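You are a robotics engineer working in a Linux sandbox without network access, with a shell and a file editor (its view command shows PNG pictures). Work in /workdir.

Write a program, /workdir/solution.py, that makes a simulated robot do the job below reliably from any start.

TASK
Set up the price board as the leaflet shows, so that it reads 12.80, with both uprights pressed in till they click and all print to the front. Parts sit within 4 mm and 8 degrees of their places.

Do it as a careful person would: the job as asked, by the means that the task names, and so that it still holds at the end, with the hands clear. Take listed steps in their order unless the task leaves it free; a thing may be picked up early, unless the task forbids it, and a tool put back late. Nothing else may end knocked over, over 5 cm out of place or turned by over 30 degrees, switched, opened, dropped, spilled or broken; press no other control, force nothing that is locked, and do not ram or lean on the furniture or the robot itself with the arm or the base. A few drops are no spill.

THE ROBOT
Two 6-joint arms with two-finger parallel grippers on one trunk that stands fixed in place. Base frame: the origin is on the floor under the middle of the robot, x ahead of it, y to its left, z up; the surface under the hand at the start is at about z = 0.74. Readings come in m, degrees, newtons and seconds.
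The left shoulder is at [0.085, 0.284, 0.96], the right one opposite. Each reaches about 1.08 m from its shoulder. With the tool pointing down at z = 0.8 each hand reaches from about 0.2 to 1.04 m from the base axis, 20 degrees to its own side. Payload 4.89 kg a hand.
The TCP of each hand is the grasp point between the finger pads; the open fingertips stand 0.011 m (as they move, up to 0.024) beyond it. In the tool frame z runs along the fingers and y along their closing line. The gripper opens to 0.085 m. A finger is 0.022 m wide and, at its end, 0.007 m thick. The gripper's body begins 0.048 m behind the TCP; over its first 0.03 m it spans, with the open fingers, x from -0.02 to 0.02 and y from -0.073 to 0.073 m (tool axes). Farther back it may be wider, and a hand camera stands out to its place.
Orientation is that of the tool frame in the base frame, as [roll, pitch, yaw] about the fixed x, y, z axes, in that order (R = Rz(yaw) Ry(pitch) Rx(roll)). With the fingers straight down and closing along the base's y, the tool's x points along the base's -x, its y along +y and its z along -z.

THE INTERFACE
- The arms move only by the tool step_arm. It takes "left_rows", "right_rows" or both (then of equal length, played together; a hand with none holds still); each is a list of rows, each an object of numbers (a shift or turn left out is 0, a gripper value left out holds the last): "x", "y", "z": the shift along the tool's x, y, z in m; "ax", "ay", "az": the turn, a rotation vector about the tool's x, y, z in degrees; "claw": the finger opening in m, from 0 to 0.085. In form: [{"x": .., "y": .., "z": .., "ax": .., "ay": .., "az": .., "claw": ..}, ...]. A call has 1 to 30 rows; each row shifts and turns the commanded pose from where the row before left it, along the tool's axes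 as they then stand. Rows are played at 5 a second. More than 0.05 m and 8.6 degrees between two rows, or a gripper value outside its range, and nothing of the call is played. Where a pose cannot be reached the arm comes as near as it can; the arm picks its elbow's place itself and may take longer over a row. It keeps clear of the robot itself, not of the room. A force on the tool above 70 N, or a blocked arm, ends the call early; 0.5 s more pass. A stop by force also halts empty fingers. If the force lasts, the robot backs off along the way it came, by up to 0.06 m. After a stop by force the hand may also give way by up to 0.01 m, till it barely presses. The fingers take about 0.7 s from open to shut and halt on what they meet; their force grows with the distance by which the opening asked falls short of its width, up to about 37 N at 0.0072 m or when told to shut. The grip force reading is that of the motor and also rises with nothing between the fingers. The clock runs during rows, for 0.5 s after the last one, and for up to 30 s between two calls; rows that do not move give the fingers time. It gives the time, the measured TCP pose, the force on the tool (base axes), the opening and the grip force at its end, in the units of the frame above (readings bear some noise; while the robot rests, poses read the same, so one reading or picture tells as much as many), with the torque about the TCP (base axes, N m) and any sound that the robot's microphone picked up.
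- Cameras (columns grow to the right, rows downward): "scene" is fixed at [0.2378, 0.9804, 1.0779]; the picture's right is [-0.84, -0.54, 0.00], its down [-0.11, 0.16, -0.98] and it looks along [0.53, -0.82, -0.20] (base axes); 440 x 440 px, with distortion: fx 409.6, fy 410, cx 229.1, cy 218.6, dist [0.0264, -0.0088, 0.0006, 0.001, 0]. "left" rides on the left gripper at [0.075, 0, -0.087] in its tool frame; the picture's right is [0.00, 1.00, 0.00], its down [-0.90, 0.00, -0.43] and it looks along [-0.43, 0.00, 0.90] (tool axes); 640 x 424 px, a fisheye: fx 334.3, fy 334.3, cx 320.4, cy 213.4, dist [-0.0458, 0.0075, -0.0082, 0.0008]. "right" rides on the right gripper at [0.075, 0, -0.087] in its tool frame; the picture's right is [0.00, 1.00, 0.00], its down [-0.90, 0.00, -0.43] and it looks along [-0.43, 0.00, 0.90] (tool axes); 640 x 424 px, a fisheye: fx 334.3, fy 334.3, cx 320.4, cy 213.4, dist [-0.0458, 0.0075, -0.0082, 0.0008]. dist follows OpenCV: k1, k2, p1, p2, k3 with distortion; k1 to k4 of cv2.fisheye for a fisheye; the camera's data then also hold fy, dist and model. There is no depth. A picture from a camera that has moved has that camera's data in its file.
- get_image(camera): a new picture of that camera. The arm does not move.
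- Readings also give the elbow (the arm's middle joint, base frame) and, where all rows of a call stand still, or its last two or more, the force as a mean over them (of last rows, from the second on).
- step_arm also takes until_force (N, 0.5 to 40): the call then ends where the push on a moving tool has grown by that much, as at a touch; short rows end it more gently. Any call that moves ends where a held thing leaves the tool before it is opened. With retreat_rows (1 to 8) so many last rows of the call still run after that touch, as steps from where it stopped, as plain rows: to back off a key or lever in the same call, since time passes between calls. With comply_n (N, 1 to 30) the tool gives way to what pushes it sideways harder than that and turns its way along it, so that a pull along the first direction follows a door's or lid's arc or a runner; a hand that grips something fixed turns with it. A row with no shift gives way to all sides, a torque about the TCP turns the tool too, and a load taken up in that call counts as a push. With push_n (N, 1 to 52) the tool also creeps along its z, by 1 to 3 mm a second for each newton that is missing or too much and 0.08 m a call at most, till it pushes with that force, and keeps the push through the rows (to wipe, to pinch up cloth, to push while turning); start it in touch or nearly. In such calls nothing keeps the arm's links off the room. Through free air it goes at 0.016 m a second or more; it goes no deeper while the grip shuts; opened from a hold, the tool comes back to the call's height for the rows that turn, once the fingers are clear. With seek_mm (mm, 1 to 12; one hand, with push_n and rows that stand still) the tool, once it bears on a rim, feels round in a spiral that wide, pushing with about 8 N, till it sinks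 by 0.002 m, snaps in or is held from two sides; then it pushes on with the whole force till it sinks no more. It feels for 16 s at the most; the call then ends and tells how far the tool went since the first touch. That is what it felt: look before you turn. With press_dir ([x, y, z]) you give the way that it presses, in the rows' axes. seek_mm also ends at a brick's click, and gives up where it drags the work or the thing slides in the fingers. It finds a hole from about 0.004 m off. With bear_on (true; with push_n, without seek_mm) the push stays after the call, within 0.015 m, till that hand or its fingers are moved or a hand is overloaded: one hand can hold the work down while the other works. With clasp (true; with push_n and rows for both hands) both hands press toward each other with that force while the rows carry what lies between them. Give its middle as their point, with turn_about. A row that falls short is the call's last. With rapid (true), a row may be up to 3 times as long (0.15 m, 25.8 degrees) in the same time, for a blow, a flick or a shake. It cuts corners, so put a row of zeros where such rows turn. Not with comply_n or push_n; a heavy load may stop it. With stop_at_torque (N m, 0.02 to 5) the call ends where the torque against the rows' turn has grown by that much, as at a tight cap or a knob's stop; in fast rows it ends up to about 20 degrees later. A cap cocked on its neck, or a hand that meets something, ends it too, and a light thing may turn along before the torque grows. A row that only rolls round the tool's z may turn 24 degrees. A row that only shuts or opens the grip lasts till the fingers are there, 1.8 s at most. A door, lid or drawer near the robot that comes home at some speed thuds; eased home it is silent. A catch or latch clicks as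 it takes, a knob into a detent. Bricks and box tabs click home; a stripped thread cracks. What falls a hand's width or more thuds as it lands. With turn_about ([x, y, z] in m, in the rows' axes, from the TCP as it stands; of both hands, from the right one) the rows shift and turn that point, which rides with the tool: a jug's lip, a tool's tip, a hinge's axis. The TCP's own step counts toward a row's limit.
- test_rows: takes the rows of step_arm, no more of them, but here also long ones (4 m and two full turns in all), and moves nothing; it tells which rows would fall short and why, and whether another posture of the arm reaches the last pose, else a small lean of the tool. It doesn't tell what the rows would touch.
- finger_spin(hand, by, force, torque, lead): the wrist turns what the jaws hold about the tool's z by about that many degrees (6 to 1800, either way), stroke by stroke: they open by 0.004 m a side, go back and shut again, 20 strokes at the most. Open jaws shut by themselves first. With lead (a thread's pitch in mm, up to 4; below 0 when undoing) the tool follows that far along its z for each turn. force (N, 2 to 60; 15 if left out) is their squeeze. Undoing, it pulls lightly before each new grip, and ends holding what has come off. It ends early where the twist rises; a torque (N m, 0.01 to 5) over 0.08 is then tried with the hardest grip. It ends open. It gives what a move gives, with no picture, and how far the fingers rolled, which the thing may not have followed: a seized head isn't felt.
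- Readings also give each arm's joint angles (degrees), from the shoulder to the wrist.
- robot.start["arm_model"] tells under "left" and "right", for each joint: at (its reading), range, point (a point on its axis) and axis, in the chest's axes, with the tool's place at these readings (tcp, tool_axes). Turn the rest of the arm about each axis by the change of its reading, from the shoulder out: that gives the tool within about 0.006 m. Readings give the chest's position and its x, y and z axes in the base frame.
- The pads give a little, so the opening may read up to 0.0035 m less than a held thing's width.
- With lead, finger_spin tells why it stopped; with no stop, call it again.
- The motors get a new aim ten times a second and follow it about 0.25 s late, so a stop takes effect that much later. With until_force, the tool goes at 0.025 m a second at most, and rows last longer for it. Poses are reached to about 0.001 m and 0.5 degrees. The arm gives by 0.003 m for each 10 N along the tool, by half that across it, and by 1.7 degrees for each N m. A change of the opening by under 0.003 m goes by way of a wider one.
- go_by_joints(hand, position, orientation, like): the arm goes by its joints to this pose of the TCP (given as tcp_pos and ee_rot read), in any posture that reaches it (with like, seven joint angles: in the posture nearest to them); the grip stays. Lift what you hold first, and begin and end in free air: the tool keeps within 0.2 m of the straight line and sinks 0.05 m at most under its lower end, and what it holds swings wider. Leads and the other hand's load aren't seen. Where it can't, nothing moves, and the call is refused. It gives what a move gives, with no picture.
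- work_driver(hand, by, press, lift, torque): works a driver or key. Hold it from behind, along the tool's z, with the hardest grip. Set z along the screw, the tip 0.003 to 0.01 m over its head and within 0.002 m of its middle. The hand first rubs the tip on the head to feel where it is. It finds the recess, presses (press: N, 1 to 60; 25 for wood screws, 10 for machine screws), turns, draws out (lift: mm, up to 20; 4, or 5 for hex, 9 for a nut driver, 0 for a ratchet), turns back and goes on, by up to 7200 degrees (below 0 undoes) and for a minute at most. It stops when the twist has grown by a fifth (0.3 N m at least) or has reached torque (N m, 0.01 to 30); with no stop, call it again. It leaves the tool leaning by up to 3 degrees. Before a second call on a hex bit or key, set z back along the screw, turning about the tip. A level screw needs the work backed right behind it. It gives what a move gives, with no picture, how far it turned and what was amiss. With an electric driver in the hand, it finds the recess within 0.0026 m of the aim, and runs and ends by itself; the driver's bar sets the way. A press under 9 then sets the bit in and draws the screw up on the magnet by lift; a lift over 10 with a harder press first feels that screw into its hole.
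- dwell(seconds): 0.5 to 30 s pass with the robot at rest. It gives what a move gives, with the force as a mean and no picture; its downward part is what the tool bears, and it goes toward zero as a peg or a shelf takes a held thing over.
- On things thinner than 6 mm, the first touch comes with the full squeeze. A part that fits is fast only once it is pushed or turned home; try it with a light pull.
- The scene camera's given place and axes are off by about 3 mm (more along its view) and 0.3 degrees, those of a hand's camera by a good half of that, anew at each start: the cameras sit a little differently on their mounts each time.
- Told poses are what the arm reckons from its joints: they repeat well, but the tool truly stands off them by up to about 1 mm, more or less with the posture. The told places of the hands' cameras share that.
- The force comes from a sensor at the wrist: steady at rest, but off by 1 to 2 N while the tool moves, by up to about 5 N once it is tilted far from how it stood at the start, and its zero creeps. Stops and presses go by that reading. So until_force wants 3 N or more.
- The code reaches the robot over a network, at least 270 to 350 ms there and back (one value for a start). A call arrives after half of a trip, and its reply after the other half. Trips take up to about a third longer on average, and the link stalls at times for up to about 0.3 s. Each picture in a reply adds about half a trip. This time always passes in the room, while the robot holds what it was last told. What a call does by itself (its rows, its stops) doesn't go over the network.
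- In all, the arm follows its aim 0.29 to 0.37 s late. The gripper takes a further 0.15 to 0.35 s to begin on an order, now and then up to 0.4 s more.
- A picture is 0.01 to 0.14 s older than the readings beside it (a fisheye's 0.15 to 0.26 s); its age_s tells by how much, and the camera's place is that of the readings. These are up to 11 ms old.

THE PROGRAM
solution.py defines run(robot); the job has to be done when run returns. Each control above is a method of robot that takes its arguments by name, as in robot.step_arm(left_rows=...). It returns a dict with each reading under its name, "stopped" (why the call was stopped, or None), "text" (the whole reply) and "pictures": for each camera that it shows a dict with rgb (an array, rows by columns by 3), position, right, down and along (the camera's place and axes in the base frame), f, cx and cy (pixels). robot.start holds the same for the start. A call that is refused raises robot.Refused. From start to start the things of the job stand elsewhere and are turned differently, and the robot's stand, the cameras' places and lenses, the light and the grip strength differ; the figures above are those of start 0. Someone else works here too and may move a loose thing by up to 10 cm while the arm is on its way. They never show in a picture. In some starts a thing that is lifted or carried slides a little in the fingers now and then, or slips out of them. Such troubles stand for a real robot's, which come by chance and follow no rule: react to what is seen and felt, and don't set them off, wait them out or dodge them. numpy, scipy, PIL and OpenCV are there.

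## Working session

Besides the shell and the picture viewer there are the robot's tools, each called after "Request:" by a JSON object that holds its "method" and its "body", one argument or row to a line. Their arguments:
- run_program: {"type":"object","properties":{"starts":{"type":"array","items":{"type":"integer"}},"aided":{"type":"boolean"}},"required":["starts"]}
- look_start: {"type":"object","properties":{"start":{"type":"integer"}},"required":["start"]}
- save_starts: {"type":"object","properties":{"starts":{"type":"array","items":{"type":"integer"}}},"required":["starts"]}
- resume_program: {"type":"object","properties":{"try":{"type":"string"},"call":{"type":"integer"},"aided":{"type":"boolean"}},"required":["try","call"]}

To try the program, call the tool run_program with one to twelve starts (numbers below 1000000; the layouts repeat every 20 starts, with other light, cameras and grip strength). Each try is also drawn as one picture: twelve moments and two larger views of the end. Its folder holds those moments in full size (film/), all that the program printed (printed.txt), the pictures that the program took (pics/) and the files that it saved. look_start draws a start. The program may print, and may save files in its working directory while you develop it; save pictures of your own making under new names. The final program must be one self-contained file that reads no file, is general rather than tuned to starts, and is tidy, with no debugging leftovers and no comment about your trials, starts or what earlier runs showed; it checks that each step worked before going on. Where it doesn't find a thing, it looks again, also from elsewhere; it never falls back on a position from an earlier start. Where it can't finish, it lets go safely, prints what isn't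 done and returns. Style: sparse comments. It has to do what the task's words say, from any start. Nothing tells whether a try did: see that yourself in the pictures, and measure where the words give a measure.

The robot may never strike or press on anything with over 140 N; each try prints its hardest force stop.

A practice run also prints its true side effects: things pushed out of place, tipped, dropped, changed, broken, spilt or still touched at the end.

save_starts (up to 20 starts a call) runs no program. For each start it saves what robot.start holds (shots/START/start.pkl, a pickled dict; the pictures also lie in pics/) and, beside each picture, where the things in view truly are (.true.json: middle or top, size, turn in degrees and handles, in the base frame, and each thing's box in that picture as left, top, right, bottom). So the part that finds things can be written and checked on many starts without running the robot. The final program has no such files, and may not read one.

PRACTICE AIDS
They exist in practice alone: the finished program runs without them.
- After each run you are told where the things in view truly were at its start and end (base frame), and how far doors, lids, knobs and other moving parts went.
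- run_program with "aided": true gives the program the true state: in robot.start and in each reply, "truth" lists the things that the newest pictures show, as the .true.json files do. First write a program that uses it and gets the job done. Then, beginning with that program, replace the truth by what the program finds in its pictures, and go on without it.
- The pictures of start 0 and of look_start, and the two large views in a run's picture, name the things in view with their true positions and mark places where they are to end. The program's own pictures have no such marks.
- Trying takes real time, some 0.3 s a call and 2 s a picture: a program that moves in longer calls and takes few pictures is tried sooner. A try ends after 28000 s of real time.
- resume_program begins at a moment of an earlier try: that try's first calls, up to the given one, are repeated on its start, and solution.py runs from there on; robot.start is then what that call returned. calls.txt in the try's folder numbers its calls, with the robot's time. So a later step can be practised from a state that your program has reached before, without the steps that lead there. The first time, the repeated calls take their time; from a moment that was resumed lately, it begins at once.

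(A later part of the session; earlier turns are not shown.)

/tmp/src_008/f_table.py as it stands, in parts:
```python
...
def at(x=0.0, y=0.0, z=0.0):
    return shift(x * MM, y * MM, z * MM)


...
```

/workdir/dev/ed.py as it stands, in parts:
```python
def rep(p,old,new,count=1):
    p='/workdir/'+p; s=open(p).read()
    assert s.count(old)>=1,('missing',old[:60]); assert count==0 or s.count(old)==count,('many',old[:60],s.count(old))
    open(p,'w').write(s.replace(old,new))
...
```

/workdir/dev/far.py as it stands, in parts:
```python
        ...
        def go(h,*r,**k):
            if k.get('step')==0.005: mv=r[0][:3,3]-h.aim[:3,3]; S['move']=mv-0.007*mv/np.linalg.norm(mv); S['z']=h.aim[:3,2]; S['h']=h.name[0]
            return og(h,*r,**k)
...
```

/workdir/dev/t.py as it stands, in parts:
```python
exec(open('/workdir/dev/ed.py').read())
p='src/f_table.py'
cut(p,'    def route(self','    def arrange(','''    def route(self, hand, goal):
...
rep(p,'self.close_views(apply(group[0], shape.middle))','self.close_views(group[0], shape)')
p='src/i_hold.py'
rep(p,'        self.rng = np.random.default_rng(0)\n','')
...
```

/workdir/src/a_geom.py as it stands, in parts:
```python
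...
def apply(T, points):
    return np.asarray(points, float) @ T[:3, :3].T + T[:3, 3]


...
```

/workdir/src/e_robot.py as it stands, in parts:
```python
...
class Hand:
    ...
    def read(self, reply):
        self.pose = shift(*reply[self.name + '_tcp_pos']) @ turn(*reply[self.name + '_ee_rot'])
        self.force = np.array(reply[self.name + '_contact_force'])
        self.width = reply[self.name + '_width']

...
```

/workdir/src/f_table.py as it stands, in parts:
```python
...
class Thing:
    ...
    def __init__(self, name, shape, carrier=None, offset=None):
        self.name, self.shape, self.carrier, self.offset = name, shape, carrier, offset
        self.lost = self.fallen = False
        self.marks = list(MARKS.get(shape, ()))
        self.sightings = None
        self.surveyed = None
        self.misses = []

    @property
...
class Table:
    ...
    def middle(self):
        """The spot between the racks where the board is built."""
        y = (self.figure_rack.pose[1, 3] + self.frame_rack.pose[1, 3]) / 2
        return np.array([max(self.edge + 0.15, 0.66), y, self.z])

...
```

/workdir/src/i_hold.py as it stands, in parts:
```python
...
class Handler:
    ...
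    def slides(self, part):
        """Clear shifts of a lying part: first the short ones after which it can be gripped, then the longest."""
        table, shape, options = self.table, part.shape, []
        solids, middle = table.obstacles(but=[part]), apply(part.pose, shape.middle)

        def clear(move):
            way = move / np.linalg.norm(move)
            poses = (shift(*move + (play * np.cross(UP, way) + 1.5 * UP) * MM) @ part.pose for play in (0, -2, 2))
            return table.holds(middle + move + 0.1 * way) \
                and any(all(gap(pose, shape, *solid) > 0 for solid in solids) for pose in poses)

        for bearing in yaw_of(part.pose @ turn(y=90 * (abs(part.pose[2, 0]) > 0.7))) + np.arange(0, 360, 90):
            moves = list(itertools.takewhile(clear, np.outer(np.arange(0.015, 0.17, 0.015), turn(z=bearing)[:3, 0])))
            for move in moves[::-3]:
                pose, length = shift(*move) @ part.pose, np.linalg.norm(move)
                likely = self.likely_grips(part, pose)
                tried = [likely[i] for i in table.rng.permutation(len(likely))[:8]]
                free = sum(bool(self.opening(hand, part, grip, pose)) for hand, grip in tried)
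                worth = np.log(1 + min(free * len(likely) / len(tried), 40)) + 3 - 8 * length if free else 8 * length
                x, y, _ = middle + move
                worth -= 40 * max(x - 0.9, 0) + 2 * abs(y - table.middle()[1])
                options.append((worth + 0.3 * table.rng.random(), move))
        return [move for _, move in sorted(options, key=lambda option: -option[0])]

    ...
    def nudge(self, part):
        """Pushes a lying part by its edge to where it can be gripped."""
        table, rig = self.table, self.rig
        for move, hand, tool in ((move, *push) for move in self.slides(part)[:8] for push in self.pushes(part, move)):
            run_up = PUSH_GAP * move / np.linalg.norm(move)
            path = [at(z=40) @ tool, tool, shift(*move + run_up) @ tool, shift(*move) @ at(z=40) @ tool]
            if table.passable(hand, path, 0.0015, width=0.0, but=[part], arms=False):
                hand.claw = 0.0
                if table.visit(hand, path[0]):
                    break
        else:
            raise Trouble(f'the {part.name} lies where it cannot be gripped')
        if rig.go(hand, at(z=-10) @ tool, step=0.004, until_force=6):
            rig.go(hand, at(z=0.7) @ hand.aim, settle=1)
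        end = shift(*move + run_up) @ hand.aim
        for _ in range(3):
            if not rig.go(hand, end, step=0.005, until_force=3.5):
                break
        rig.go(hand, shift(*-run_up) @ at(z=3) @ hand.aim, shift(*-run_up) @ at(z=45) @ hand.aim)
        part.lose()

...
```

```bash
cd /workdir && export OMP_NUM_THREADS=1 OPENBLAS_NUM_THREADS=1; cp -r src /tmp/src_032; python3 - <<'EOF'
exec(open('dev/ed.py').read())
rep('src/f_table.py',"""        self.misses = []
""","""        self.misses, self.pushed_from = [], []
""")
rep('src/i_hold.py',"""                x, y, _ = middle + move
                worth -= 40 * max(x - 0.9, 0) + 2 * abs(y - table.middle()[1])
""","""                x, y, _ = end = middle + move
                worth -= 40 * max(x - 0.9, 0) + 4 * abs(y - table.middle()[1])
                worth -= sum(3 * max(1 - np.linalg.norm(end - spot) / 0.15, 0) for spot in part.pushed_from) * (not free)
""")
rep('src/i_hold.py',"""        if rig.go(hand, at(z=-10) @ tool, step=0.004, until_force=6):""","""        part.pushed_from.append(apply(part.pose, part.shape.middle))
        if rig.go(hand, at(z=-10) @ tool, step=0.004, until_force=6):""")
EOF
awk 'length>120' src/*.py; (timeout 560 python3 dev/far.py "[12,19,28,38]" > /tmp/far1.txt 2>&1 &) ; timeout 560 python3 dev/far.py "[42,35]" > /tmp/far2.txt 2>&1; sleep 10; cat /tmp/far1.txt /tmp/far2.txt
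```

```text
                worth -= sum(3 * max(1 - np.linalg.norm(end - spot) / 0.15, 0) for spot in part.pushed_from) * (not free)
12 15 [1056. -447.  -96.] ok 3s Nr[-60.   6.][ 0.5  0.1 -0.8] Nr[ 17. 164.][ 0.1 -0.  -1. ] Nr[-30.   3.][ 0.3 -0.1 -0.9] r
19 15 [1060. -442. -102.] ok 2s Nr[-59.  12.][ 0.5  0.  -0.9] Nr[ -34. -161.][ 0.3  0.1 -1. ] Nr[ 6. 29.][ 0.  -0.1 -1. ] Nr[ -6. -29.][ 0.2  0.  -1. ] Nr[ 34. 161.][ 0.1 -0.  -1. ] Nr[ 34. 161.][ 0.2  0.  -1. ] Nr[-44.   9.][ 0.4  0.1 -0.9] r
28 15 [1085. -428. -103.] ok 3s Nr[-73.  17.][ 0.6 -0.1 -0.8] Nr[ -38. -161.][ 0.4 -0.  -0.9] Nr[ -3. -15.][ 0.2  0.1 -1. ] Nr[ 7. 29.][ 0.1 -0.1 -1. ] Nr[ 38. 161.][ 0.1  0.1 -1. ] Nr[ 38. 161.][ 0.2  0.1 -1. ] Nr[-73.  17.][ 0.5  0.3 -0.8] r
38 3 [1086. -196.  -75.] FAIL the top rail lies where it cannot be gripped 16s Nr[-42. 160.][ 0.7  0.  -0.7] Nr[-4. 15.][ 0.6  0.2 -0.8] Nr[15.  4.][ 0.5  0.4 -0.8]
42 2 [1090. -249.  -78.] FAIL the top rail lies where it cannot be gripped 12s Nr[-34. 161.][ 0.7  0.1 -0.8] Nr[-19.  88.][ 0.6  0.1 -0.8]
35 2 [1094. -253.  -66.] FAIL the top rail lies where it cannot be gripped 11s Nr[14.  6.][ 0.5 -0.  -0.9] Nr[  49. -109.][ 0.7  0.1 -0.7]
```

```bash
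cd /workdir && python3 - <<'EOF'
exec(open('dev/ed.py').read())
rep('src/i_hold.py',"""                worth -= sum(3 * max(1 - np.linalg.norm(end - spot) / 0.15, 0) for spot in part.pushed_from) * (not free)
""","""                if not free:
                    worth -= sum(max(3 - 20 * np.linalg.norm(end - spot), 0) for spot in part.pushed_from)
""")
EOF
awk 'length>120' src/*.py; ./mk.sh e7; python3 -c "import ast;ast.parse(open('solution.py').read())"; cat ev.sh lg.sh
```

```text
#!/bin/sh
# events only
for d in /workdir/runs/$1_start*; do s=${d##*start}; echo "== $s"; /workdir/lg.sh $1 $s | grep -v -E 'heard: snap|bring -5 True|close True|PART|^ ?[0-9]+ base' | awk '!/ sight/ || /MOVED/' | head -${2:-30}; done
#!/bin/sh
# usage: lg.sh run start from to
grep -v '^ *$' /workdir/runs/$1_start$2/printed.txt | sed 's/stops so far: [0-9]*, the hardest at [0-9]* N *|* *//' | grep -v '!! \[\[' | awk -v a=${3:-0} -v b=${4:-99999} '($1+0>=a && $1+0<=b) || $1+0==0' | sed -E 's/ +/ /g; s/\[ /[/g; s/np.float64//g' | cut -c1-${5:-170}
```

Request:
{"method": "run_program", "body": {
  "starts": [217,200,201,213,214,218,216,210]
}}

```text
start 217: the program ran to its end; ended at 862 s after 416 calls; force stops 0; side effects: none; picture: runs/033_start217/film.png
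truly, at the start (base frame, m): price board base middle [0.79, 0.042, 0.764], turned 106.0 degrees; figure one tile middle [0.703, 0.28, 0.783], turned -86.0 degrees; figure two tile middle [0.789, 0.352, 0.783], turned -86.0 degrees; figure eight tile middle [0.694, 0.411, 0.783], turned -86.0 degrees; figure zero tile middle [0.784, 0.418, 0.783], turned -86.0 degrees; unit tile middle [0.883, 0.293, 0.783], turned -86.0 degrees; name panel middle [0.83, -0.275, 0.785], turned -90.0 degrees; offer panel middle [0.755, -0.275, 0.768], turned -90.0 degrees; top rail middle [1.059, -0.189, 0.751], turned -97.0 degrees; star flash middle [0.878, 0.358, 0.795], turned -86.0 degrees; grooved upright middle [0.907, -0.225, 0.85], turned -90.0 degrees; grooved upright middle [0.907, -0.325, 0.85], turned -90.0 degrees; figure seven tile middle [0.699, 0.346, 0.783], turned -86.0 degrees; figure four tile middle [0.793, 0.286, 0.783], turned -86.0 degrees; figure rack middle [0.808, 0.353, 0.752], turned -86.0 degrees; frame rack middle [0.8, -0.275, 0.757], turned -90.0 degrees
truly, at the end (base frame, m): price board base middle [0.754, 0.045, 0.764], turned -91.0 degrees; figure one tile middle [0.716, 0.144, 0.789], turned -91.0 degrees; figure two tile middle [0.715, 0.098, 0.789], turned -91.0 degrees; figure eight tile middle [0.714, 0.042, 0.789], turned -91.0 degrees; figure zero tile middle [0.713, -0.004, 0.789], turned -91.0 degrees; unit tile middle [0.712, -0.052, 0.789], turned -91.0 degrees; name panel middle [0.788, 0.044, 0.861], turned -91.0 degrees; offer panel middle [0.789, 0.045, 0.918], turned -91.0 degrees; top rail middle [0.788, 0.045, 0.951], turned -91.0 degrees; star flash middle [0.789, 0.045, 0.99], turned -93.0 degrees; grooved upright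 middle [0.787, -0.068, 0.856], turned -91.0 degrees; grooved upright middle [0.791, 0.156, 0.856], turned -91.0 degrees; figure seven tile middle [0.698, 0.345, 0.783], turned -86.0 degrees
1]
 833   bring -5 True [-0.7 0.8 0.4 0.2 0.1 0.1]
 838   sight #167 ba 0.81/245 st 0.76/19 L0.92  at [0.0 0.3 0.7 -0.0 0.4 -0.6]
 853 final un 0.89/0.7 ti 0.71/0.7 ti 0.67/1.2 ti 0.75/0.8 ti 0.82/0.5 na 1.00/1.1 of 1.00/1.9 st 0.69/0.9
The price board is set up.
 861 cpu 103

start 200: the program ran to its end; ended at 839 s after 411 calls; force stops 0; side effects: none; picture: runs/033_start200/film.png
truly, at the start (base frame, m): price board base middle [0.795, -0.011, 0.764], turned 158.0 degrees; figure one tile middle [0.584, 0.272, 0.783], turned -90.0 degrees; figure two tile middle [0.674, 0.338, 0.783], turned -90.0 degrees; figure eight tile middle [0.583, 0.404, 0.783], turned -90.0 degrees; figure zero tile middle [0.673, 0.404, 0.783], turned -90.0 degrees; unit tile middle [0.764, 0.272, 0.783], turned -90.0 degrees; name panel middle [0.73, -0.275, 0.785], turned -90.0 degrees; offer panel middle [0.655, -0.275, 0.768], turned -90.0 degrees; top rail middle [0.592, -0.275, 0.759], turned -90.0 degrees; star flash middle [0.763, 0.338, 0.795], turned -90.0 degrees; grooved upright middle [0.807, -0.225, 0.85], turned -90.0 degrees; grooved upright middle [0.807, -0.325, 0.85], turned -90.0 degrees; figure four tile middle [0.674, 0.272, 0.783], turned -90.0 degrees; figure seven tile middle [0.584, 0.338, 0.783], turned -90.0 degrees; figure rack middle [0.694, 0.338, 0.752], turned -90.0 degrees; price board leaflet middle [1.0, 0.39, 0.873], turned -90.0 degrees
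truly, at the end (base frame, m): price board base middle [0.662, 0.045, 0.764], turned -91.0 degrees; figure one tile middle [0.625, 0.144, 0.789], turned -91.0 degrees; figure two tile middle [0.623, 0.097, 0.789], turned -92.0 degrees; figure eight tile middle [0.622, 0.041, 0.789], turned -91.0 degrees; figure zero tile middle [0.621, -0.005, 0.789], turned -92.0 degrees; unit tile middle [0.62, -0.053, 0.789], turned -91.0 degrees; name panel middle [0.697, 0.044, 0.861], turned -91.0 degrees; offer panel middle [0.697, 0.044, 0.918], turned -91.0 degrees; top rail middle [0.697, 0.044, 0.951], turned -91.0 degrees; star flash middle [0.698, 0.044, 0.99], turned -92.0 degrees; grooved upright middle [0.695, -0.068, 0.856], turned -91.0 degrees; grooved upright middle [0.7, 0.156, 0.856], turned -92.0 degrees; figure seven tile middle [0.582, 0.338, 0.783], turned -90.0 degrees; figure four tile middle [0.672, 0.272, 0.783], turned -90.0 degrees; figure rack middle [0.692, 0.338, 0.752], turned -90.0 degrees; frame rack middle [0.7, -0.275, 0.757], turned -90.0 degrees
2]
 809   bring -5 True [-0.1 0.8 0.6 0.3 -0.3 -0.1]
 815   sight #165 ba 0.84/258 st 0.76/19 L0.92  at [0.1 0.2 0.7 -0.7 0.5 0.2]
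 830 final un 0.89/0.3 ti 0.86/0.6 ti 0.83/0.3 ti 0.86/0.6 ti 0.75/0.7 na 1.00/1.4 of 1.00/1.3 st 0.69/1.1
The price board is set up.
 839 cpu 87

start 201: the program ran to its end; ended at 824 s after 398 calls; force stops 0; side effects: none; picture: runs/033_start201/film.png
truly, at the start (base frame, m): price board base middle [0.765, -0.013, 0.764], turned -28.0 degrees; figure one tile middle [0.636, 0.238, 0.783], turned -98.0 degrees; figure two tile middle [0.734, 0.291, 0.783], turned -98.0 degrees; figure eight tile middle [0.654, 0.369, 0.783], turned -98.0 degrees; figure zero tile middle [0.743, 0.357, 0.783], turned -98.0 degrees; unit tile middle [0.814, 0.214, 0.783], turned -98.0 degrees; name panel middle [0.819, -0.327, 0.785], turned -83.0 degrees; offer panel middle [0.744, -0.336, 0.768], turned -83.0 degrees; top rail middle [0.682, -0.343, 0.759], turned -83.0 degrees; star flash middle [0.823, 0.279, 0.795], turned -98.0 degrees; grooved upright middle [0.889, -0.268, 0.85], turned -83.0 degrees; grooved upright middle [0.901, -0.367, 0.85], turned -83.0 degrees; figure seven tile middle [0.645, 0.303, 0.783], turned -98.0 degrees; figure four tile middle [0.725, 0.226, 0.783], turned -98.0 degrees; figure rack middle [0.754, 0.289, 0.752], turned -98.0 degrees; frame rack middle [0.789, -0.33, 0.757], turned -83.0 degrees
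truly, at the end (base frame, m): price board base middle [0.701, -0.011, 0.764], turned -88.0 degrees; figure one tile middle [0.657, 0.085, 0.789], turned -88.0 degrees; figure two tile middle [0.659, 0.039, 0.789], turned -88.0 degrees; figure eight tile middle [0.661, -0.017, 0.789], turned -89.0 degrees; figure zero tile middle [0.663, -0.062, 0.789], turned -88.0 degrees; unit tile middle [0.664, -0.11, 0.789], turned -87.0 degrees; name panel middle [0.736, -0.009, 0.861], turned -88.0 degrees; offer panel middle [0.735, -0.009, 0.918], turned -88.0 degrees; top rail middle [0.735, -0.01, 0.951], turned -88.0 degrees; star flash middle [0.738, -0.01, 0.99], turned -88.0 degrees; grooved upright middle [0.74, -0.122, 0.856], turned -88.0 degrees; grooved upright middle [0.732, 0.102, 0.856], turned -88.0 degrees; figure seven tile middle [0.645, 0.303, 0.783], turned -98.0 degrees; figure four tile middle [0.725, 0.226, 0.783], turned -98.0 degrees; figure rack middle [0.754, 0.289, 0.752], turned -98.0 degrees
 0.5 0.4 0.1 0.1]
 800   sight #162 ba 0.81/243 st 0.72/18 L0.93 MOVED [-0.3 1.2 -0.4 -3.2 0.6 0.3] at [-0.3 2.6 0.1 -3.0 0.6 0.4]
 815 final un 0.89/0.9 ti 0.75/0.6 ti 0.67/0.4 ti 0.81/0.3 ti 0.75/0.5 na 0.98/1.9 of 1.00/2.9 st 0.69/1.0
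The price board is set up.
 823 cpu 86

start 213: the program ran to its end; ended at 797 s after 396 calls; force stops 0; side effects: none; picture: runs/033_start213/film.png
truly, at the start (base frame, m): price board base middle [0.856, -0.179, 0.764], turned -177.0 degrees; figure one tile middle [0.593, 0.119, 0.783], turned -86.0 degrees; figure two tile middle [0.679, 0.19, 0.783], turned -86.0 degrees; figure eight tile middle [0.585, 0.251, 0.783], turned -86.0 degrees; figure zero tile middle [0.675, 0.256, 0.783], turned -86.0 degrees; unit tile middle [0.773, 0.13, 0.783], turned -86.0 degrees; name panel middle [0.754, -0.428, 0.785], turned -87.0 degrees; offer panel middle [0.679, -0.432, 0.768], turned -87.0 degrees; top rail middle [0.534, -0.454, 0.751], turned 92.0 degrees; star flash middle [0.768, 0.196, 0.795], turned -86.0 degrees; grooved upright middle [0.829, -0.375, 0.85], turned -87.0 degrees; grooved upright middle [0.833, -0.475, 0.85], turned -87.0 degrees; figure seven tile middle [0.589, 0.185, 0.783], turned -86.0 degrees; figure four tile middle [0.683, 0.124, 0.783], turned -86.0 degrees; figure rack middle [0.699, 0.191, 0.752], turned -86.0 degrees; frame rack middle [0.724, -0.43, 0.757], turned -87.0 degrees
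truly, at the end (base frame, m): price board base middle [0.677, -0.113, 0.764], turned -92.0 degrees; figure one tile middle [0.64, -0.014, 0.789], turned -91.0 degrees; figure two tile middle [0.638, -0.06, 0.789], turned -91.0 degrees; figure eight tile middle [0.637, -0.115, 0.789], turned -91.0 degrees; figure zero tile middle [0.636, -0.161, 0.789], turned -91.0 degrees; unit tile middle [0.634, -0.209, 0.789], turned -91.0 degrees; name panel middle [0.711, -0.114, 0.861], turned -92.0 degrees; offer panel middle [0.711, -0.113, 0.918], turned -92.0 degrees; top rail middle [0.712, -0.114, 0.951], turned 88.0 degrees; star flash middle [0.711, -0.114, 0.99], turned -92.0 degrees; grooved upright middle [0.709, -0.226, 0.856], turned -92.0 degrees; grooved upright middle [0.715, -0.002, 0.856], turned -92.0 degrees; figure seven tile middle [0.588, 0.185, 0.783], turned -86.0 degrees; figure four tile middle [0.682, 0.124, 0.783], turned -86.0 degrees; figure rack middle [0.697, 0.191, 0.752], turned -86.0 degrees; frame rack middle [0.724, -0.43, 0.757], turned -87.0 degrees
]
 768   bring -5 True [0.1 -1.2 0.8 -0.1 0.2 0.0]
 773   sight #161 ba 0.83/222 st 0.75/18 L0.93  at [0.1 -0.4 0.3 0.3 -0.0 -0.7]
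 789 final un 0.89/0.5 ti 0.89/0.8 ti 0.77/1.0 ti 0.82/0.1 ti 0.79/0.3 na 0.98/1.8 of 1.00/2.1 st 0.75/1.8
The price board is set up.
 797 cpu 88

start 214: the program ran to its end; ended at 949 s after 397 calls; force stops 0; side effects: none; picture: runs/033_start214/film.png
truly, at the start (base frame, m): price board base middle [0.866, 0.043, 0.764], turned -169.0 degrees; figure one tile middle [0.539, 0.318, 0.783], turned -88.0 degrees; figure two tile middle [0.627, 0.387, 0.783], turned -88.0 degrees; figure eight tile middle [0.535, 0.45, 0.783], turned -88.0 degrees; figure zero tile middle [0.625, 0.453, 0.783], turned -88.0 degrees; unit tile middle [0.719, 0.323, 0.783], turned -88.0 degrees; name panel middle [0.681, -0.222, 0.785], turned -90.0 degrees; offer panel middle [0.606, -0.222, 0.768], turned -90.0 degrees; top rail middle [0.543, -0.221, 0.759], turned -90.0 degrees; star flash middle [0.716, 0.389, 0.795], turned -88.0 degrees; grooved upright middle [0.759, -0.173, 0.85], turned -90.0 degrees; grooved upright middle [0.758, -0.273, 0.85], turned -90.0 degrees; figure four tile middle [0.629, 0.321, 0.783], turned -88.0 degrees; figure seven tile middle [0.537, 0.384, 0.783], turned -88.0 degrees; frame rack middle [0.651, -0.222, 0.757], turned -90.0 degrees; figure rack middle [0.647, 0.387, 0.752], turned -88.0 degrees
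truly, at the end (base frame, m): price board base middle [0.665, 0.102, 0.764], turned -91.0 degrees; figure one tile middle [0.628, 0.201, 0.789], turned -91.0 degrees; figure two tile middle [0.626, 0.155, 0.789], turned -92.0 degrees; figure eight tile middle [0.625, 0.099, 0.789], turned -91.0 degrees; figure zero tile middle [0.624, 0.053, 0.789], turned -92.0 degrees; unit tile middle [0.622, 0.006, 0.789], turned -92.0 degrees; name panel middle [0.681, -0.222, 0.785], turned -90.0 degrees; offer panel middle [0.606, -0.222, 0.768], turned -90.0 degrees; top rail middle [0.543, -0.221, 0.759], turned -90.0 degrees; star flash middle [0.717, 0.389, 0.795], turned -88.0 degrees; grooved upright middle [0.697, -0.01, 0.856], turned -91.0 degrees; grooved upright middle [0.841, 0.084, 0.747], turned 0.0 degrees; figure seven tile middle [0.537, 0.384, 0.783], turned -88.0 degrees; figure four tile middle [0.628, 0.321, 0.783], turned -88.0 degrees; figure rack middle [0.647, 0.387, 0.752], turned -88.0 degrees; frame rack middle [0.651, -0.222, 0.757], turned -90.0 degrees
right is not fitted: it cannot be seen which way the upright is turned
Stopped: the upright is not fitted: it cannot be seen which way the upright is turned
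 921 TROUBLE no clear way for the left hand
Not in place: upright, name panel, offer panel, top rail, star
 949 cpu 139

start 218: the program ran to its end; ended at 786 s after 393 calls; force stops 0; side effects: none; picture: runs/033_start218/film.png
truly, at the start (base frame, m): price board base middle [0.78, -0.107, 0.764], turned 105.0 degrees; figure one tile middle [0.611, 0.112, 0.783], turned -77.0 degrees; figure two tile middle [0.684, 0.197, 0.783], turned -77.0 degrees; figure eight tile middle [0.581, 0.24, 0.783], turned -77.0 degrees; figure zero tile middle [0.669, 0.261, 0.783], turned -77.0 degrees; unit tile middle [0.786, 0.153, 0.783], turned -77.0 degrees; name panel middle [0.73, -0.425, 0.785], turned -90.0 degrees; offer panel middle [0.655, -0.425, 0.768], turned -90.0 degrees; top rail middle [0.592, -0.425, 0.759], turned -90.0 degrees; star flash middle [0.771, 0.217, 0.795], turned -77.0 degrees; grooved upright middle [0.807, -0.375, 0.85], turned -90.0 degrees; grooved upright middle [0.807, -0.475, 0.85], turned -90.0 degrees; figure seven tile middle [0.596, 0.176, 0.783], turned -77.0 degrees; figure four tile middle [0.699, 0.133, 0.783], turned -77.0 degrees; figure rack middle [0.703, 0.201, 0.752], turned -77.0 degrees; frame rack middle [0.7, -0.425, 0.757], turned -90.0 degrees
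truly, at the end (base frame, m): price board base middle [0.663, -0.115, 0.764], turned -92.0 degrees; figure one tile middle [0.626, -0.016, 0.789], turned -92.0 degrees; figure two tile middle [0.624, -0.062, 0.789], turned -92.0 degrees; figure eight tile middle [0.623, -0.117, 0.789], turned -92.0 degrees; figure zero tile middle [0.621, -0.163, 0.789], turned -92.0 degrees; unit tile middle [0.62, -0.211, 0.789], turned -92.0 degrees; name panel middle [0.698, -0.115, 0.861], turned -92.0 degrees; offer panel middle [0.698, -0.115, 0.918], turned -92.0 degrees; top rail middle [0.698, -0.116, 0.951], turned -92.0 degrees; star flash middle [0.699, -0.116, 0.99], turned -91.0 degrees; grooved upright middle [0.695, -0.228, 0.856], turned -91.0 degrees; grooved upright middle [0.701, -0.004, 0.856], turned -92.0 degrees; figure seven tile middle [0.597, 0.176, 0.783], turned -77.0 degrees; figure four tile middle [0.7, 0.133, 0.783], turned -77.0 degrees; figure rack middle [0.704, 0.202, 0.752], turned -77.0 degrees; frame rack middle [0.701, -0.425, 0.757], turned -90.0 degrees

 757   bring -5 False [0.2 -0.7 0.6 -0.3 -0.2 0.3]
 763   sight #158 ba 0.79/249 st 0.76/19 L0.90  at [0.2 -1.2 0.6 -1.4 0.4 0.9]
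 777 final un 0.86/0.2 ti 0.75/0.4 ti 0.63/0.4 ti 0.75/0.3 ti 0.86/0.4 na 0.98/0.7 of 1.00/1.6 st 0.81/1.5
The price board is set up.
 786 cpu 85

start 216: the program ran to its end; ended at 777 s after 394 calls; force stops 0; side effects: none; picture: runs/033_start216/film.png
truly, at the start (base frame, m): price board base middle [0.717, 0.022, 0.764], turned 2.0 degrees; figure one tile middle [0.57, 0.285, 0.783], turned -89.0 degrees; figure two tile middle [0.66, 0.351, 0.783], turned -89.0 degrees; figure eight tile middle [0.569, 0.417, 0.783], turned -89.0 degrees; figure zero tile middle [0.659, 0.417, 0.783], turned -89.0 degrees; unit tile middle [0.75, 0.286, 0.783], turned -89.0 degrees; name panel middle [0.735, -0.273, 0.785], turned -91.0 degrees; offer panel middle [0.66, -0.272, 0.768], turned -91.0 degrees; top rail middle [0.96, -0.241, 0.751], turned -69.0 degrees; star flash middle [0.749, 0.352, 0.795], turned -89.0 degrees; grooved upright middle [0.813, -0.224, 0.85], turned -91.0 degrees; grooved upright middle [0.812, -0.324, 0.85], turned -91.0 degrees; frame rack middle [0.705, -0.273, 0.757], turned -91.0 degrees; figure seven tile middle [0.57, 0.351, 0.783], turned -89.0 degrees; figure four tile middle [0.66, 0.285, 0.783], turned -89.0 degrees; figure rack middle [0.68, 0.352, 0.752], turned -89.0 degrees
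truly, at the end (base frame, m): price board base middle [0.674, 0.048, 0.764], turned -88.0 degrees; figure one tile middle [0.631, 0.145, 0.789], turned -89.0 degrees; figure two tile middle [0.633, 0.099, 0.789], turned -89.0 degrees; figure eight tile middle [0.634, 0.043, 0.789], turned -88.0 degrees; figure zero tile middle [0.636, -0.003, 0.789], turned -89.0 degrees; unit tile middle [0.637, -0.051, 0.789], turned -89.0 degrees; name panel middle [0.709, 0.05, 0.861], turned -88.0 degrees; offer panel middle [0.709, 0.05, 0.918], turned -88.0 degrees; top rail middle [0.71, 0.05, 0.951], turned 92.0 degrees; star flash middle [0.709, 0.05, 0.99], turned -87.0 degrees; grooved upright middle [0.713, -0.062, 0.856], turned -88.0 degrees; grooved upright middle [0.706, 0.161, 0.856], turned -89.0 degrees; figure seven tile middle [0.57, 0.351, 0.783], turned -89.0 degrees; figure four tile middle [0.66, 0.285, 0.783], turned -89.0 degrees; figure rack middle [0.68, 0.352, 0.752], turned -89.0 degrees; frame rack middle [0.706, -0.273, 0.757], turned -91.0 degrees

 748   bring -5 True [0.4 -1.2 -0.2 -0.3 -0.0 0.1]
 753   sight #159 ba 0.82/234 st 0.72/18 L0.92  at [0.2 -0.7 0.1 0.4 -0.2 0.0]
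 768 final un 0.89/0.4 ti 0.75/0.7 ti 0.67/0.2 ti 0.75/0.3 ti 0.75/0.4 na 0.98/2.0 of 1.00/2.2 st 0.75/1.7
The price board is set up.
 777 cpu 85

start 210: the program ran to its end; ended at 774 s after 393 calls; force stops 0; side effects: none; picture: runs/033_start210/film.png
truly, at the start (base frame, m): price board base middle [0.797, 0.086, 0.764], turned 4.0 degrees; figure one tile middle [0.635, 0.304, 0.783], turned -82.0 degrees; figure two tile middle [0.714, 0.382, 0.783], turned -82.0 degrees; figure eight tile middle [0.616, 0.435, 0.783], turned -82.0 degrees; figure zero tile middle [0.705, 0.448, 0.783], turned -82.0 degrees; unit tile middle [0.813, 0.33, 0.783], turned -82.0 degrees; name panel middle [0.82, -0.228, 0.785], turned -84.0 degrees; offer panel middle [0.745, -0.236, 0.768], turned -84.0 degrees; top rail middle [0.683, -0.242, 0.759], turned -84.0 degrees; star flash middle [0.803, 0.395, 0.795], turned -82.0 degrees; grooved upright middle [0.891, -0.17, 0.85], turned -84.0 degrees; grooved upright middle [0.902, -0.269, 0.85], turned -84.0 degrees; figure seven tile middle [0.625, 0.369, 0.783], turned -82.0 degrees; figure four tile middle [0.724, 0.317, 0.783], turned -82.0 degrees; figure rack middle [0.734, 0.385, 0.752], turned -82.0 degrees; frame rack middle [0.79, -0.231, 0.757], turned -84.0 degrees
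truly, at the end (base frame, m): price board base middle [0.706, 0.089, 0.764], turned -89.0 degrees; figure one tile middle [0.666, 0.186, 0.789], turned -90.0 degrees; figure two tile middle [0.666, 0.14, 0.789], turned -90.0 degrees; figure eight tile middle [0.666, 0.085, 0.789], turned -90.0 degrees; figure zero tile middle [0.667, 0.039, 0.789], turned -90.0 degrees; unit tile middle [0.666, -0.009, 0.789], turned -89.0 degrees; name panel middle [0.741, 0.09, 0.861], turned -89.0 degrees; offer panel middle [0.741, 0.09, 0.918], turned -89.0 degrees; top rail middle [0.742, 0.09, 0.951], turned -89.0 degrees; star flash middle [0.741, 0.09, 0.99], turned -88.0 degrees; grooved upright middle [0.743, -0.022, 0.856], turned -90.0 degrees; grooved upright middle [0.74, 0.202, 0.856], turned -90.0 degrees; figure seven tile middle [0.625, 0.369, 0.783], turned -82.0 degrees; figure four tile middle [0.723, 0.317, 0.783], turned -82.0 degrees; figure rack middle [0.734, 0.385, 0.752], turned -82.0 degrees
 0.1]
 745   bring -5 True [0.1 0.6 0.6 0.2 0.0 0.1]
 751   sight #158 ba 0.86/257 st 0.74/17 L0.93  at [-0.2 0.3 0.3 0.6 0.1 0.4]
 765 final un 0.89/0.4 ti 0.79/0.5 ti 0.70/0.3 ti 0.89/0.2 ti 0.82/0.4 na 1.00/1.2 of 1.00/1.9 st 0.69/1.0
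The price board is set up.
 774 cpu 84
```

```bash
cd /workdir; ./lg.sh 033 214 400 1000 200 | tail -90
```

```text
 534 recognise 1 [[0.84], [0.76, 0.7, 0.69]]
 542 meet 128 4 [(array([833.3, -71.6, 965.1]), array([0.1, -0.6, -0.8])), (array([865.3, -149.5, 1095.5]), array([0.1, 0.3, -0.9]))] 0s
 542 held #103 up 0.97/85 L0.82 [-0.5 -0.4 1.1 0.2 0.1 0.2]
 542 recognise 1 [[0.84, 0.82], [0.76, 0.7, 0.24, 0.69]]
 555 meet 128 1 [(array([758.9, 155. , 960.9]), array([0.6, -0.7, -0.5])), (array([780.6, 69.4, 1098.5]), array([0.3, 0.6, -0.8]))] 0s
 555 held #105 up 0.95/86 L0.82 [-0.0 -1.0 0.7 -0.1 -0.0 0.1]
 555 recognise 1 [[0.84, 0.82, 0.82], [0.76, 0.7, 0.24, 0.33, 0.69]]
 568 meet 128 29 [(array([830.8, 113.8, 883.4]), array([0.6, -0.5, -0.7])), (array([832.1, 2.8, 995.3]), array([0.4, 0.7, -0.6]))] 0s
 568 held #107 up 0.98/82 L0.86 [0.1 0.3 -0.2 -0.0 -0.1 0.2]
 568 recognise 1 [[0.84, 0.82, 0.82, 0.86], [0.76, 0.7, 0.24, 0.33, 0.24, 0.69]]
 581 meet 128 3 [(array([834.8, 33.3, 954.3]), array([-0.1, -0.5, -0.9])), (array([770.2, -25.3, 1050.8]), array([0.7, 0. , -0.7]))] 0s
 581 held #109 up 0.91/74 L0.82 [0.3 0.5 0.5 0.0 -0.1 0.0]
 581 recognise 1 [[0.84, 0.82, 0.82, 0.86, 0.82], [0.76, 0.7, 0.24, 0.33, 0.24, 0.69]]
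 594 meet 128 25 [(array([709.2, 104.3, 939.4]), array([-0. , -0.7, -0.8])), (array([731. , 5.6, 1058.5]), array([0.3, 0.4, -0.9]))] 0s
 594 held #111 up 0.94/79 L0.81 [-0.4 0.0 -0.6 0.1 0.1 0.0]
 594 recognise 1 [[0.84, 0.82, 0.82, 0.86, 0.82, 0.81], [0.76, 0.7, 0.24, 0.33, 0.24, 0.34, 0.69]]
 594 TROUBLE it cannot be seen which way the upright is turned
 594 recognise 1 [[0.84, 0.82, 0.82, 0.86, 0.82, 0.81], [0.76, 0.7, 0.24, 0.33, 0.24, 0.34, 0.69]]
 607 meet 128 7 [(array([778.8, 173.4, 958.9]), array([-0.1, -0.1, -1. ])), (array([710.7, 89.5, 1016.3]), array([0.8, 0.3, -0.6]))] 0s
 607 held #113 up 0.92/73 L0.83 [0.3 0.3 0.5 -0.1 0.1 0.0]
 607 recognise 2 [[0.84, 0.82, 0.82, 0.86, 0.82, 0.81, 0.83], [0.76, 0.7, 0.24, 0.33, 0.24, 0.34, 0.69]]
 621 meet 256 153 [(array([605.8, 134.7, 895.2]), array([-0. , -0.6, -0.8])), (array([547.9, 82.7, 1003.7]), array([0. , 0.4, -0.9]))] 0s
 621 held #115 up 0.96/90 L0.85 [-0.6 -0.0 -0.3 0.1 0.2 0.1]
 621 recognise 2 [[0.84, 0.82, 0.82, 0.86, 0.82, 0.81, 0.83, 0.85], [0.76, 0.7, 0.24, 0.33, 0.24, 0.34, 0.31, 0.69]]
 634 meet 256 153 [(array([788.8, 109.3, 1068. ]), array([0.5, -0.3, -0.8])), (array([758.5, 14.6, 1140.7]), array([-0.1, 0.6, -0.8]))] 0s
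 634 held #117 up 0.93/82 L0.83 [0.1 -0.7 -3.3 -0.1 -0.3 -0.3]
 634 recognise 1 [[0.84, 0.82, 0.82, 0.86, 0.82, 0.81, 0.83, 0.85], [0.76, 0.7, 0.24, 0.33, 0.24, 0.34, 0.31, 0.23, 0.69]]
 648 meet 128 3 [(array([743.9, 135.9, 962. ]), array([-0. , -0.3, -0.9])), (array([700.6, 47.9, 1045.9]), array([0.6, 0.3, -0.7]))] 1s
 648 held #119 up 0.91/75 L0.77 [0.5 0.3 0.1 -0.0 -0.0 -0.0]
 648 recognise 2 [[0.84, 0.82, 0.82, 0.86, 0.82, 0.81, 0.83, 0.85, 0.77], [0.76, 0.7, 0.24, 0.33, 0.24, 0.34, 0.31, 0.23, 0.69]]
 660 meet 256 57 [(array([807.7, 51.3, 901.8]), array([0.1, -0.5, -0.9])), (array([855.1, -27.6, 1014.6]), array([0.1, 0.3, -0.9]))] 0s
 660 held #121 up 1.00/74 L0.86 [-0.3 -0.1 2.6 0.1 -0.0 0.0]
 660 recognise 1 [[0.84, 0.82, 0.82, 0.86, 0.82, 0.81, 0.83, 0.85, 0.77, 0.86], [0.76, 0.7, 0.24, 0.33, 0.24, 0.34, 0.31, 0.23, 0.69]]
 660 TROUBLE it cannot be seen which way the upright is turned
 660 recognise 1 [[0.84, 0.82, 0.82, 0.86, 0.82, 0.81, 0.83, 0.85, 0.77, 0.86], [0.76, 0.7, 0.24, 0.33, 0.24, 0.34, 0.31, 0.23, 0.69]]
 676 meet 128 29 [(array([810.5, 261.1, 909.7]), array([0.2, -0.5, -0.9])), (array([693.8, 276.8, 932.9]), array([0.8, 0.1, -0.5]))] 1s
 676 held #123 up 0.93/75 L0.74 [0.3 0.5 -1.5 -0.2 0.0 0.0]
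 676 recognise 1 [[0.84, 0.82, 0.82, 0.86, 0.82, 0.81, 0.83, 0.85, 0.77, 0.86, 0.74], [0.76, 0.7, 0.24, 0.33, 0.24, 0.34, 0.31, 0.23, 0.34, 0.69]]
 691 meet 128 24 [(array([665.7, 89.7, 918.7]), array([-0.4, -0.1, -0.9])), (array([523.1, 106.3, 1000.8]), array([0.8, 0.2, -0.6]))] 1s
 691 held #125 up 0.92/77 L0.88 [0.1 0.1 -0.6 -0.0 0.1 0.0]
 691 recognise 2 [[0.84, 0.82, 0.82, 0.86, 0.82, 0.81, 0.83, 0.85, 0.77, 0.86, 0.74, 0.88], [0.76, 0.7, 0.24, 0.33, 0.24, 0.34, 0.31, 0.23, 0.34, 0.14, 0.69]]
 704 meet 256 0 [(array([758.9, 196. , 987.6]), array([0.4, -0.3, -0.9])), (array([765.7, 84. , 1090.1]), array([0.3, 0.6, -0.7]))] 0s
 704 held #127 up 0.99/88 L0.82 [0.4 -0.4 2.9 -0.0 -0.2 -0.1]
 704 recognise 2 [[0.84, 0.82, 0.82, 0.86, 0.82, 0.81, 0.83, 0.85, 0.77, 0.86, 0.74, 0.88, 0.82], [0.76, 0.7, 0.24, 0.33, 0.24, 0.34, 0.31, 0.23, 0.34, 0.14, 0.26, 0.69]]
 717 meet 256 181 [(array([774. , 70.1, 906.8]), array([-0. , -0.4, -0.9])), (array([640.7, 87.2, 967.5]), array([0.8, 0. , -0.7]))] 0s
 717 held #129 up 0.94/66 L0.81 [-0.5 -0.5 0.1 0.1 0.2 -0.1]
 717 recognise 2 [[0.84, 0.82, 0.82, 0.86, 0.82, 0.81, 0.83, 0.85, 0.77, 0.86, 0.74, 0.88, 0.82, 0.81], [0.76, 0.7, 0.24, 0.33, 0.24, 0.34, 0.31, 0.23, 0.34, 0.14, 0.26, 0.17, 0.69]]
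 731 meet 256 31 [(array([730.9, 300.3, 894.1]), array([-0.1, -0.1, -1. ])), (array([653.2, 238.1, 952.5]), array([0.8, 0.1, -0.6]))] 0s
 731 held #131 up 0.99/88 L0.83 [0.3 0.6 -0.2 -0.1 -0.1 0.3]
 731 recognise 2 [[0.84, 0.82, 0.82, 0.86, 0.82, 0.81, 0.83, 0.85, 0.77, 0.86, 0.74, 0.88, 0.82, 0.81, 0.82], [0.76, 0.7, 0.24, 0.33, 0.24, 0.34, 0.31, 0.23, 0.34, 0.14, 0.26, 0.17, 0.3, 0.69]]
 731 TROUBLE it cannot be seen which way the upright is turned
 731 recognise 2 [[0.84, 0.82, 0.82, 0.86, 0.82, 0.81, 0.83, 0.85, 0.77, 0.86, 0.74, 0.88, 0.82, 0.81, 0.82], [0.76, 0.7, 0.24, 0.33, 0.24, 0.34, 0.31, 0.23, 0.34, 0.14, 0.26, 0.17, 0.3, 0.69]]
 746 meet 256 157 [(array([689.6, 99.5, 906.7]), array([0.1, -0. , -1. ])), (array([579.3, 65.7, 942. ]), array([0.7, 0.6, -0.4]))] 0s
 746 held #133 up 0.97/78 L0.86 [0.1 0.1 -1.9 -0.0 -0.0 -0.0]
 746 recognise 2 [[0.84, 0.82, 0.82, 0.86, 0.82, 0.81, 0.83, 0.85, 0.77, 0.86, 0.74, 0.88, 0.82, 0.81, 0.82, 0.86], [0.76, 0.7, 0.24, 0.33, 0.24, 0.34, 0.31, 0.23, 0.34, 0.14, 0.26, 0.17, 0.3, 0.16, 0
 760 meet 256 1 [(array([801.1, 25.4, 965.3]), array([0. , -0.5, -0.8])), (array([882.5, -96.6, 1036.3]), array([-0.2, 0.8, -0.6]))] 1s
 760 held #135 up 0.93/85 L0.79 [-0.3 -0.5 -0.9 0.0 0.0 -0.1]
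 760 recognise 2 [[0.84, 0.82, 0.82, 0.86, 0.82, 0.81, 0.83, 0.85, 0.77, 0.86, 0.74, 0.88, 0.82, 0.81, 0.82, 0.86, 0.78], [0.76, 0.7, 0.24, 0.33, 0.24, 0.34, 0.31, 0.23, 0.34, 0.14, 0.26, 0.17, 0.3, 0
 774 meet 256 3 [(array([781.7, 108.9, 930.1]), array([0.2, -0.5, -0.9])), (array([777.9, 34.4, 1020.8]), array([0.5, 0.5, -0.7]))] 0s
 774 held #137 up 0.99/89 L0.89 [0.1 -0.0 -0.1 -0.0 0.1 0.0]
 774 recognise 2 [[0.84, 0.82, 0.82, 0.86, 0.82, 0.81, 0.83, 0.85, 0.77, 0.86, 0.74, 0.88, 0.82, 0.81, 0.82, 0.86, 0.78, 0.89], [0.76, 0.7, 0.24, 0.33, 0.24, 0.34, 0.31, 0.23, 0.34, 0.14, 0.26, 0.17, 
 793 meet 256 199 [(array([720.9, 118.9, 956.6]), array([-0. , -0.2, -1. ])), (array([699.1, -19.9, 1014.5]), array([0.5, 0.7, -0.5]))] 1s
 793 held #139 up 0.97/70 L0.84 [-0.4 0.8 -0.7 0.2 0.1 -0.1]
 793 recognise 2 [[0.84, 0.82, 0.82, 0.86, 0.82, 0.81, 0.83, 0.85, 0.77, 0.86, 0.74, 0.88, 0.82, 0.81, 0.82, 0.86, 0.78, 0.89, 0.84], [0.76, 0.7, 0.24, 0.33, 0.24, 0.34, 0.31, 0.23, 0.34, 0.14, 0.26, 
 813 meet 256 3 [(array([797.6, -83.5, 912.6]), array([0. , -0.1, -1. ])), (array([727.2, -193. , 966. ]), array([0.7, 0.5, -0.5]))] 1s
 813 held #141 up 0.88/77 L0.84 [0.7 -0.3 3.1 -0.3 -0.2 -0.0]
 813 recognise 2 [[0.84, 0.82, 0.82, 0.86, 0.82, 0.81, 0.83, 0.85, 0.77, 0.86, 0.74, 0.88, 0.82, 0.81, 0.82, 0.86, 0.78, 0.89, 0.84, 0.84], [0.76, 0.7, 0.24, 0.33, 0.24, 0.34, 0.31, 0.23, 0.34, 0.14, 
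 813 TROUBLE it cannot be seen which way the upright is turned
 813 recognise 2 [[0.84, 0.82, 0.82, 0.86, 0.82, 0.81, 0.83, 0.85, 0.77, 0.86, 0.74, 0.88, 0.82, 0.81, 0.82, 0.86, 0.78, 0.89, 0.84, 0.84], [0.76, 0.7, 0.24, 0.33, 0.24, 0.34, 0.31, 0.23, 0.34, 0.14, 
 830 meet 256 7 [(array([789.7, 224. , 956.3]), array([-0.2, -0. , -1. ])), (array([740.8, 131.4, 1018. ]), array([0.7, 0.4, -0.7]))] 0s
 830 held #143 up 0.98/82 L0.79 [0.2 -0.6 0.4 0.1 0.0 0.0]
 830 recognise 1 [[0.84, 0.82, 0.82, 0.86, 0.82, 0.81, 0.83, 0.85, 0.77, 0.86, 0.74, 0.88, 0.82, 0.81, 0.82, 0.86, 0.78, 0.89, 0.84, 0.78, 0.84], [0.76, 0.7, 0.24, 0.33, 0.24, 0.34, 0.31, 0.23, 0.34, 
 847 meet 128 22 [(array([597.8, 74.4, 888.4]), array([0.6, -0.7, -0.4])), (array([569.9, -9.8, 978.7]), array([-0. , 0.4, -0.9]))] 1s
 847 held #145 up 0.75/76 L0.08 [-1.1 -0.7 -0.1 -0.1 0.1 0.2]
 847 recognise 1 [[0.84, 0.82, 0.82, 0.86, 0.82, 0.81, 0.83, 0.85, 0.77, 0.86, 0.74, 0.88, 0.82, 0.81, 0.82, 0.86, 0.78, 0.89, 0.84, 0.78, 0.06, 0.84], [0.76, 0.7, 0.24, 0.33, 0.24, 0.34, 0.31, 0.23, 
 863 meet 128 25 [(array([770.7, 77.9, 982.3]), array([-0.3, -0.2, -0.9])), (array([675.8, 80.6, 1058.6]), array([0.5, 0.3, -0.8]))] 0s
 863 held #147 up 0.99/74 L-1.00 [0.6 0.3 0.7 0.0 -0.1 -0.0]
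 863 recognise 2 [[0.84, 0.82, 0.82, 0.86, 0.82, 0.81, 0.83, 0.85, 0.77, 0.86, 0.74, 0.88, 0.82, 0.81, 0.82, 0.86, 0.78, 0.89, 0.84, 0.78, 0.06, 0.84], [0.76, 0.7, 0.24, 0.33, 0.24, 0.34, 0.31, 0.23, 
 877 meet 256 142 [(array([853.4, 37.9, 937.8]), array([-0.1, -0.3, -1. ])), (array([765.5, -55.9, 974.8]), array([0.3, 0.9, -0.4]))] 0s
 877 held #149 up 0.97/97 L0.89 [0.3 0.8 -0.5 0.0 -0.0 -0.1]
 877 recognise 2 [[0.84, 0.82, 0.82, 0.86, 0.82, 0.81, 0.83, 0.85, 0.77, 0.86, 0.74, 0.88, 0.82, 0.81, 0.82, 0.86, 0.78, 0.89, 0.84, 0.78, 0.06, 0.89, 0.84], [0.76, 0.7, 0.24, 0.33, 0.24, 0.34, 0.31, 
 892 meet 256 149 [(array([801.6, 213.4, 1089.8]), array([-0. , -0.6, -0.8])), (array([726.7, 174.9, 1181.2]), array([0.2, 0.4, -0.9]))] 0s
 892 held #151 up 0.86/76 L-1.00 [-0.9 -0.6 -3.2 0.1 0.1 -0.3]
 892 recognise 1 [[0.84, 0.82, 0.82, 0.86, 0.82, 0.81, 0.83, 0.85, 0.77, 0.86, 0.74, 0.88, 0.82, 0.81, 0.82, 0.86, 0.78, 0.89, 0.84, 0.78, 0.06, 0.89, 0.84], [0.76, 0.7, 0.24, 0.33, 0.24, 0.34, 0.31, 
 892 TROUBLE it cannot be seen which way the upright is turned
 892 TROUBLE the upright is not fitted: it cannot be seen which way the upright is turned
Stopped: the upright is not fitted: it cannot be seen which way the upright is turned
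 921 TROUBLE no clear way for the left hand
Not in place: upright, name panel, offer panel, top rail, star
 949 cpu 139
```

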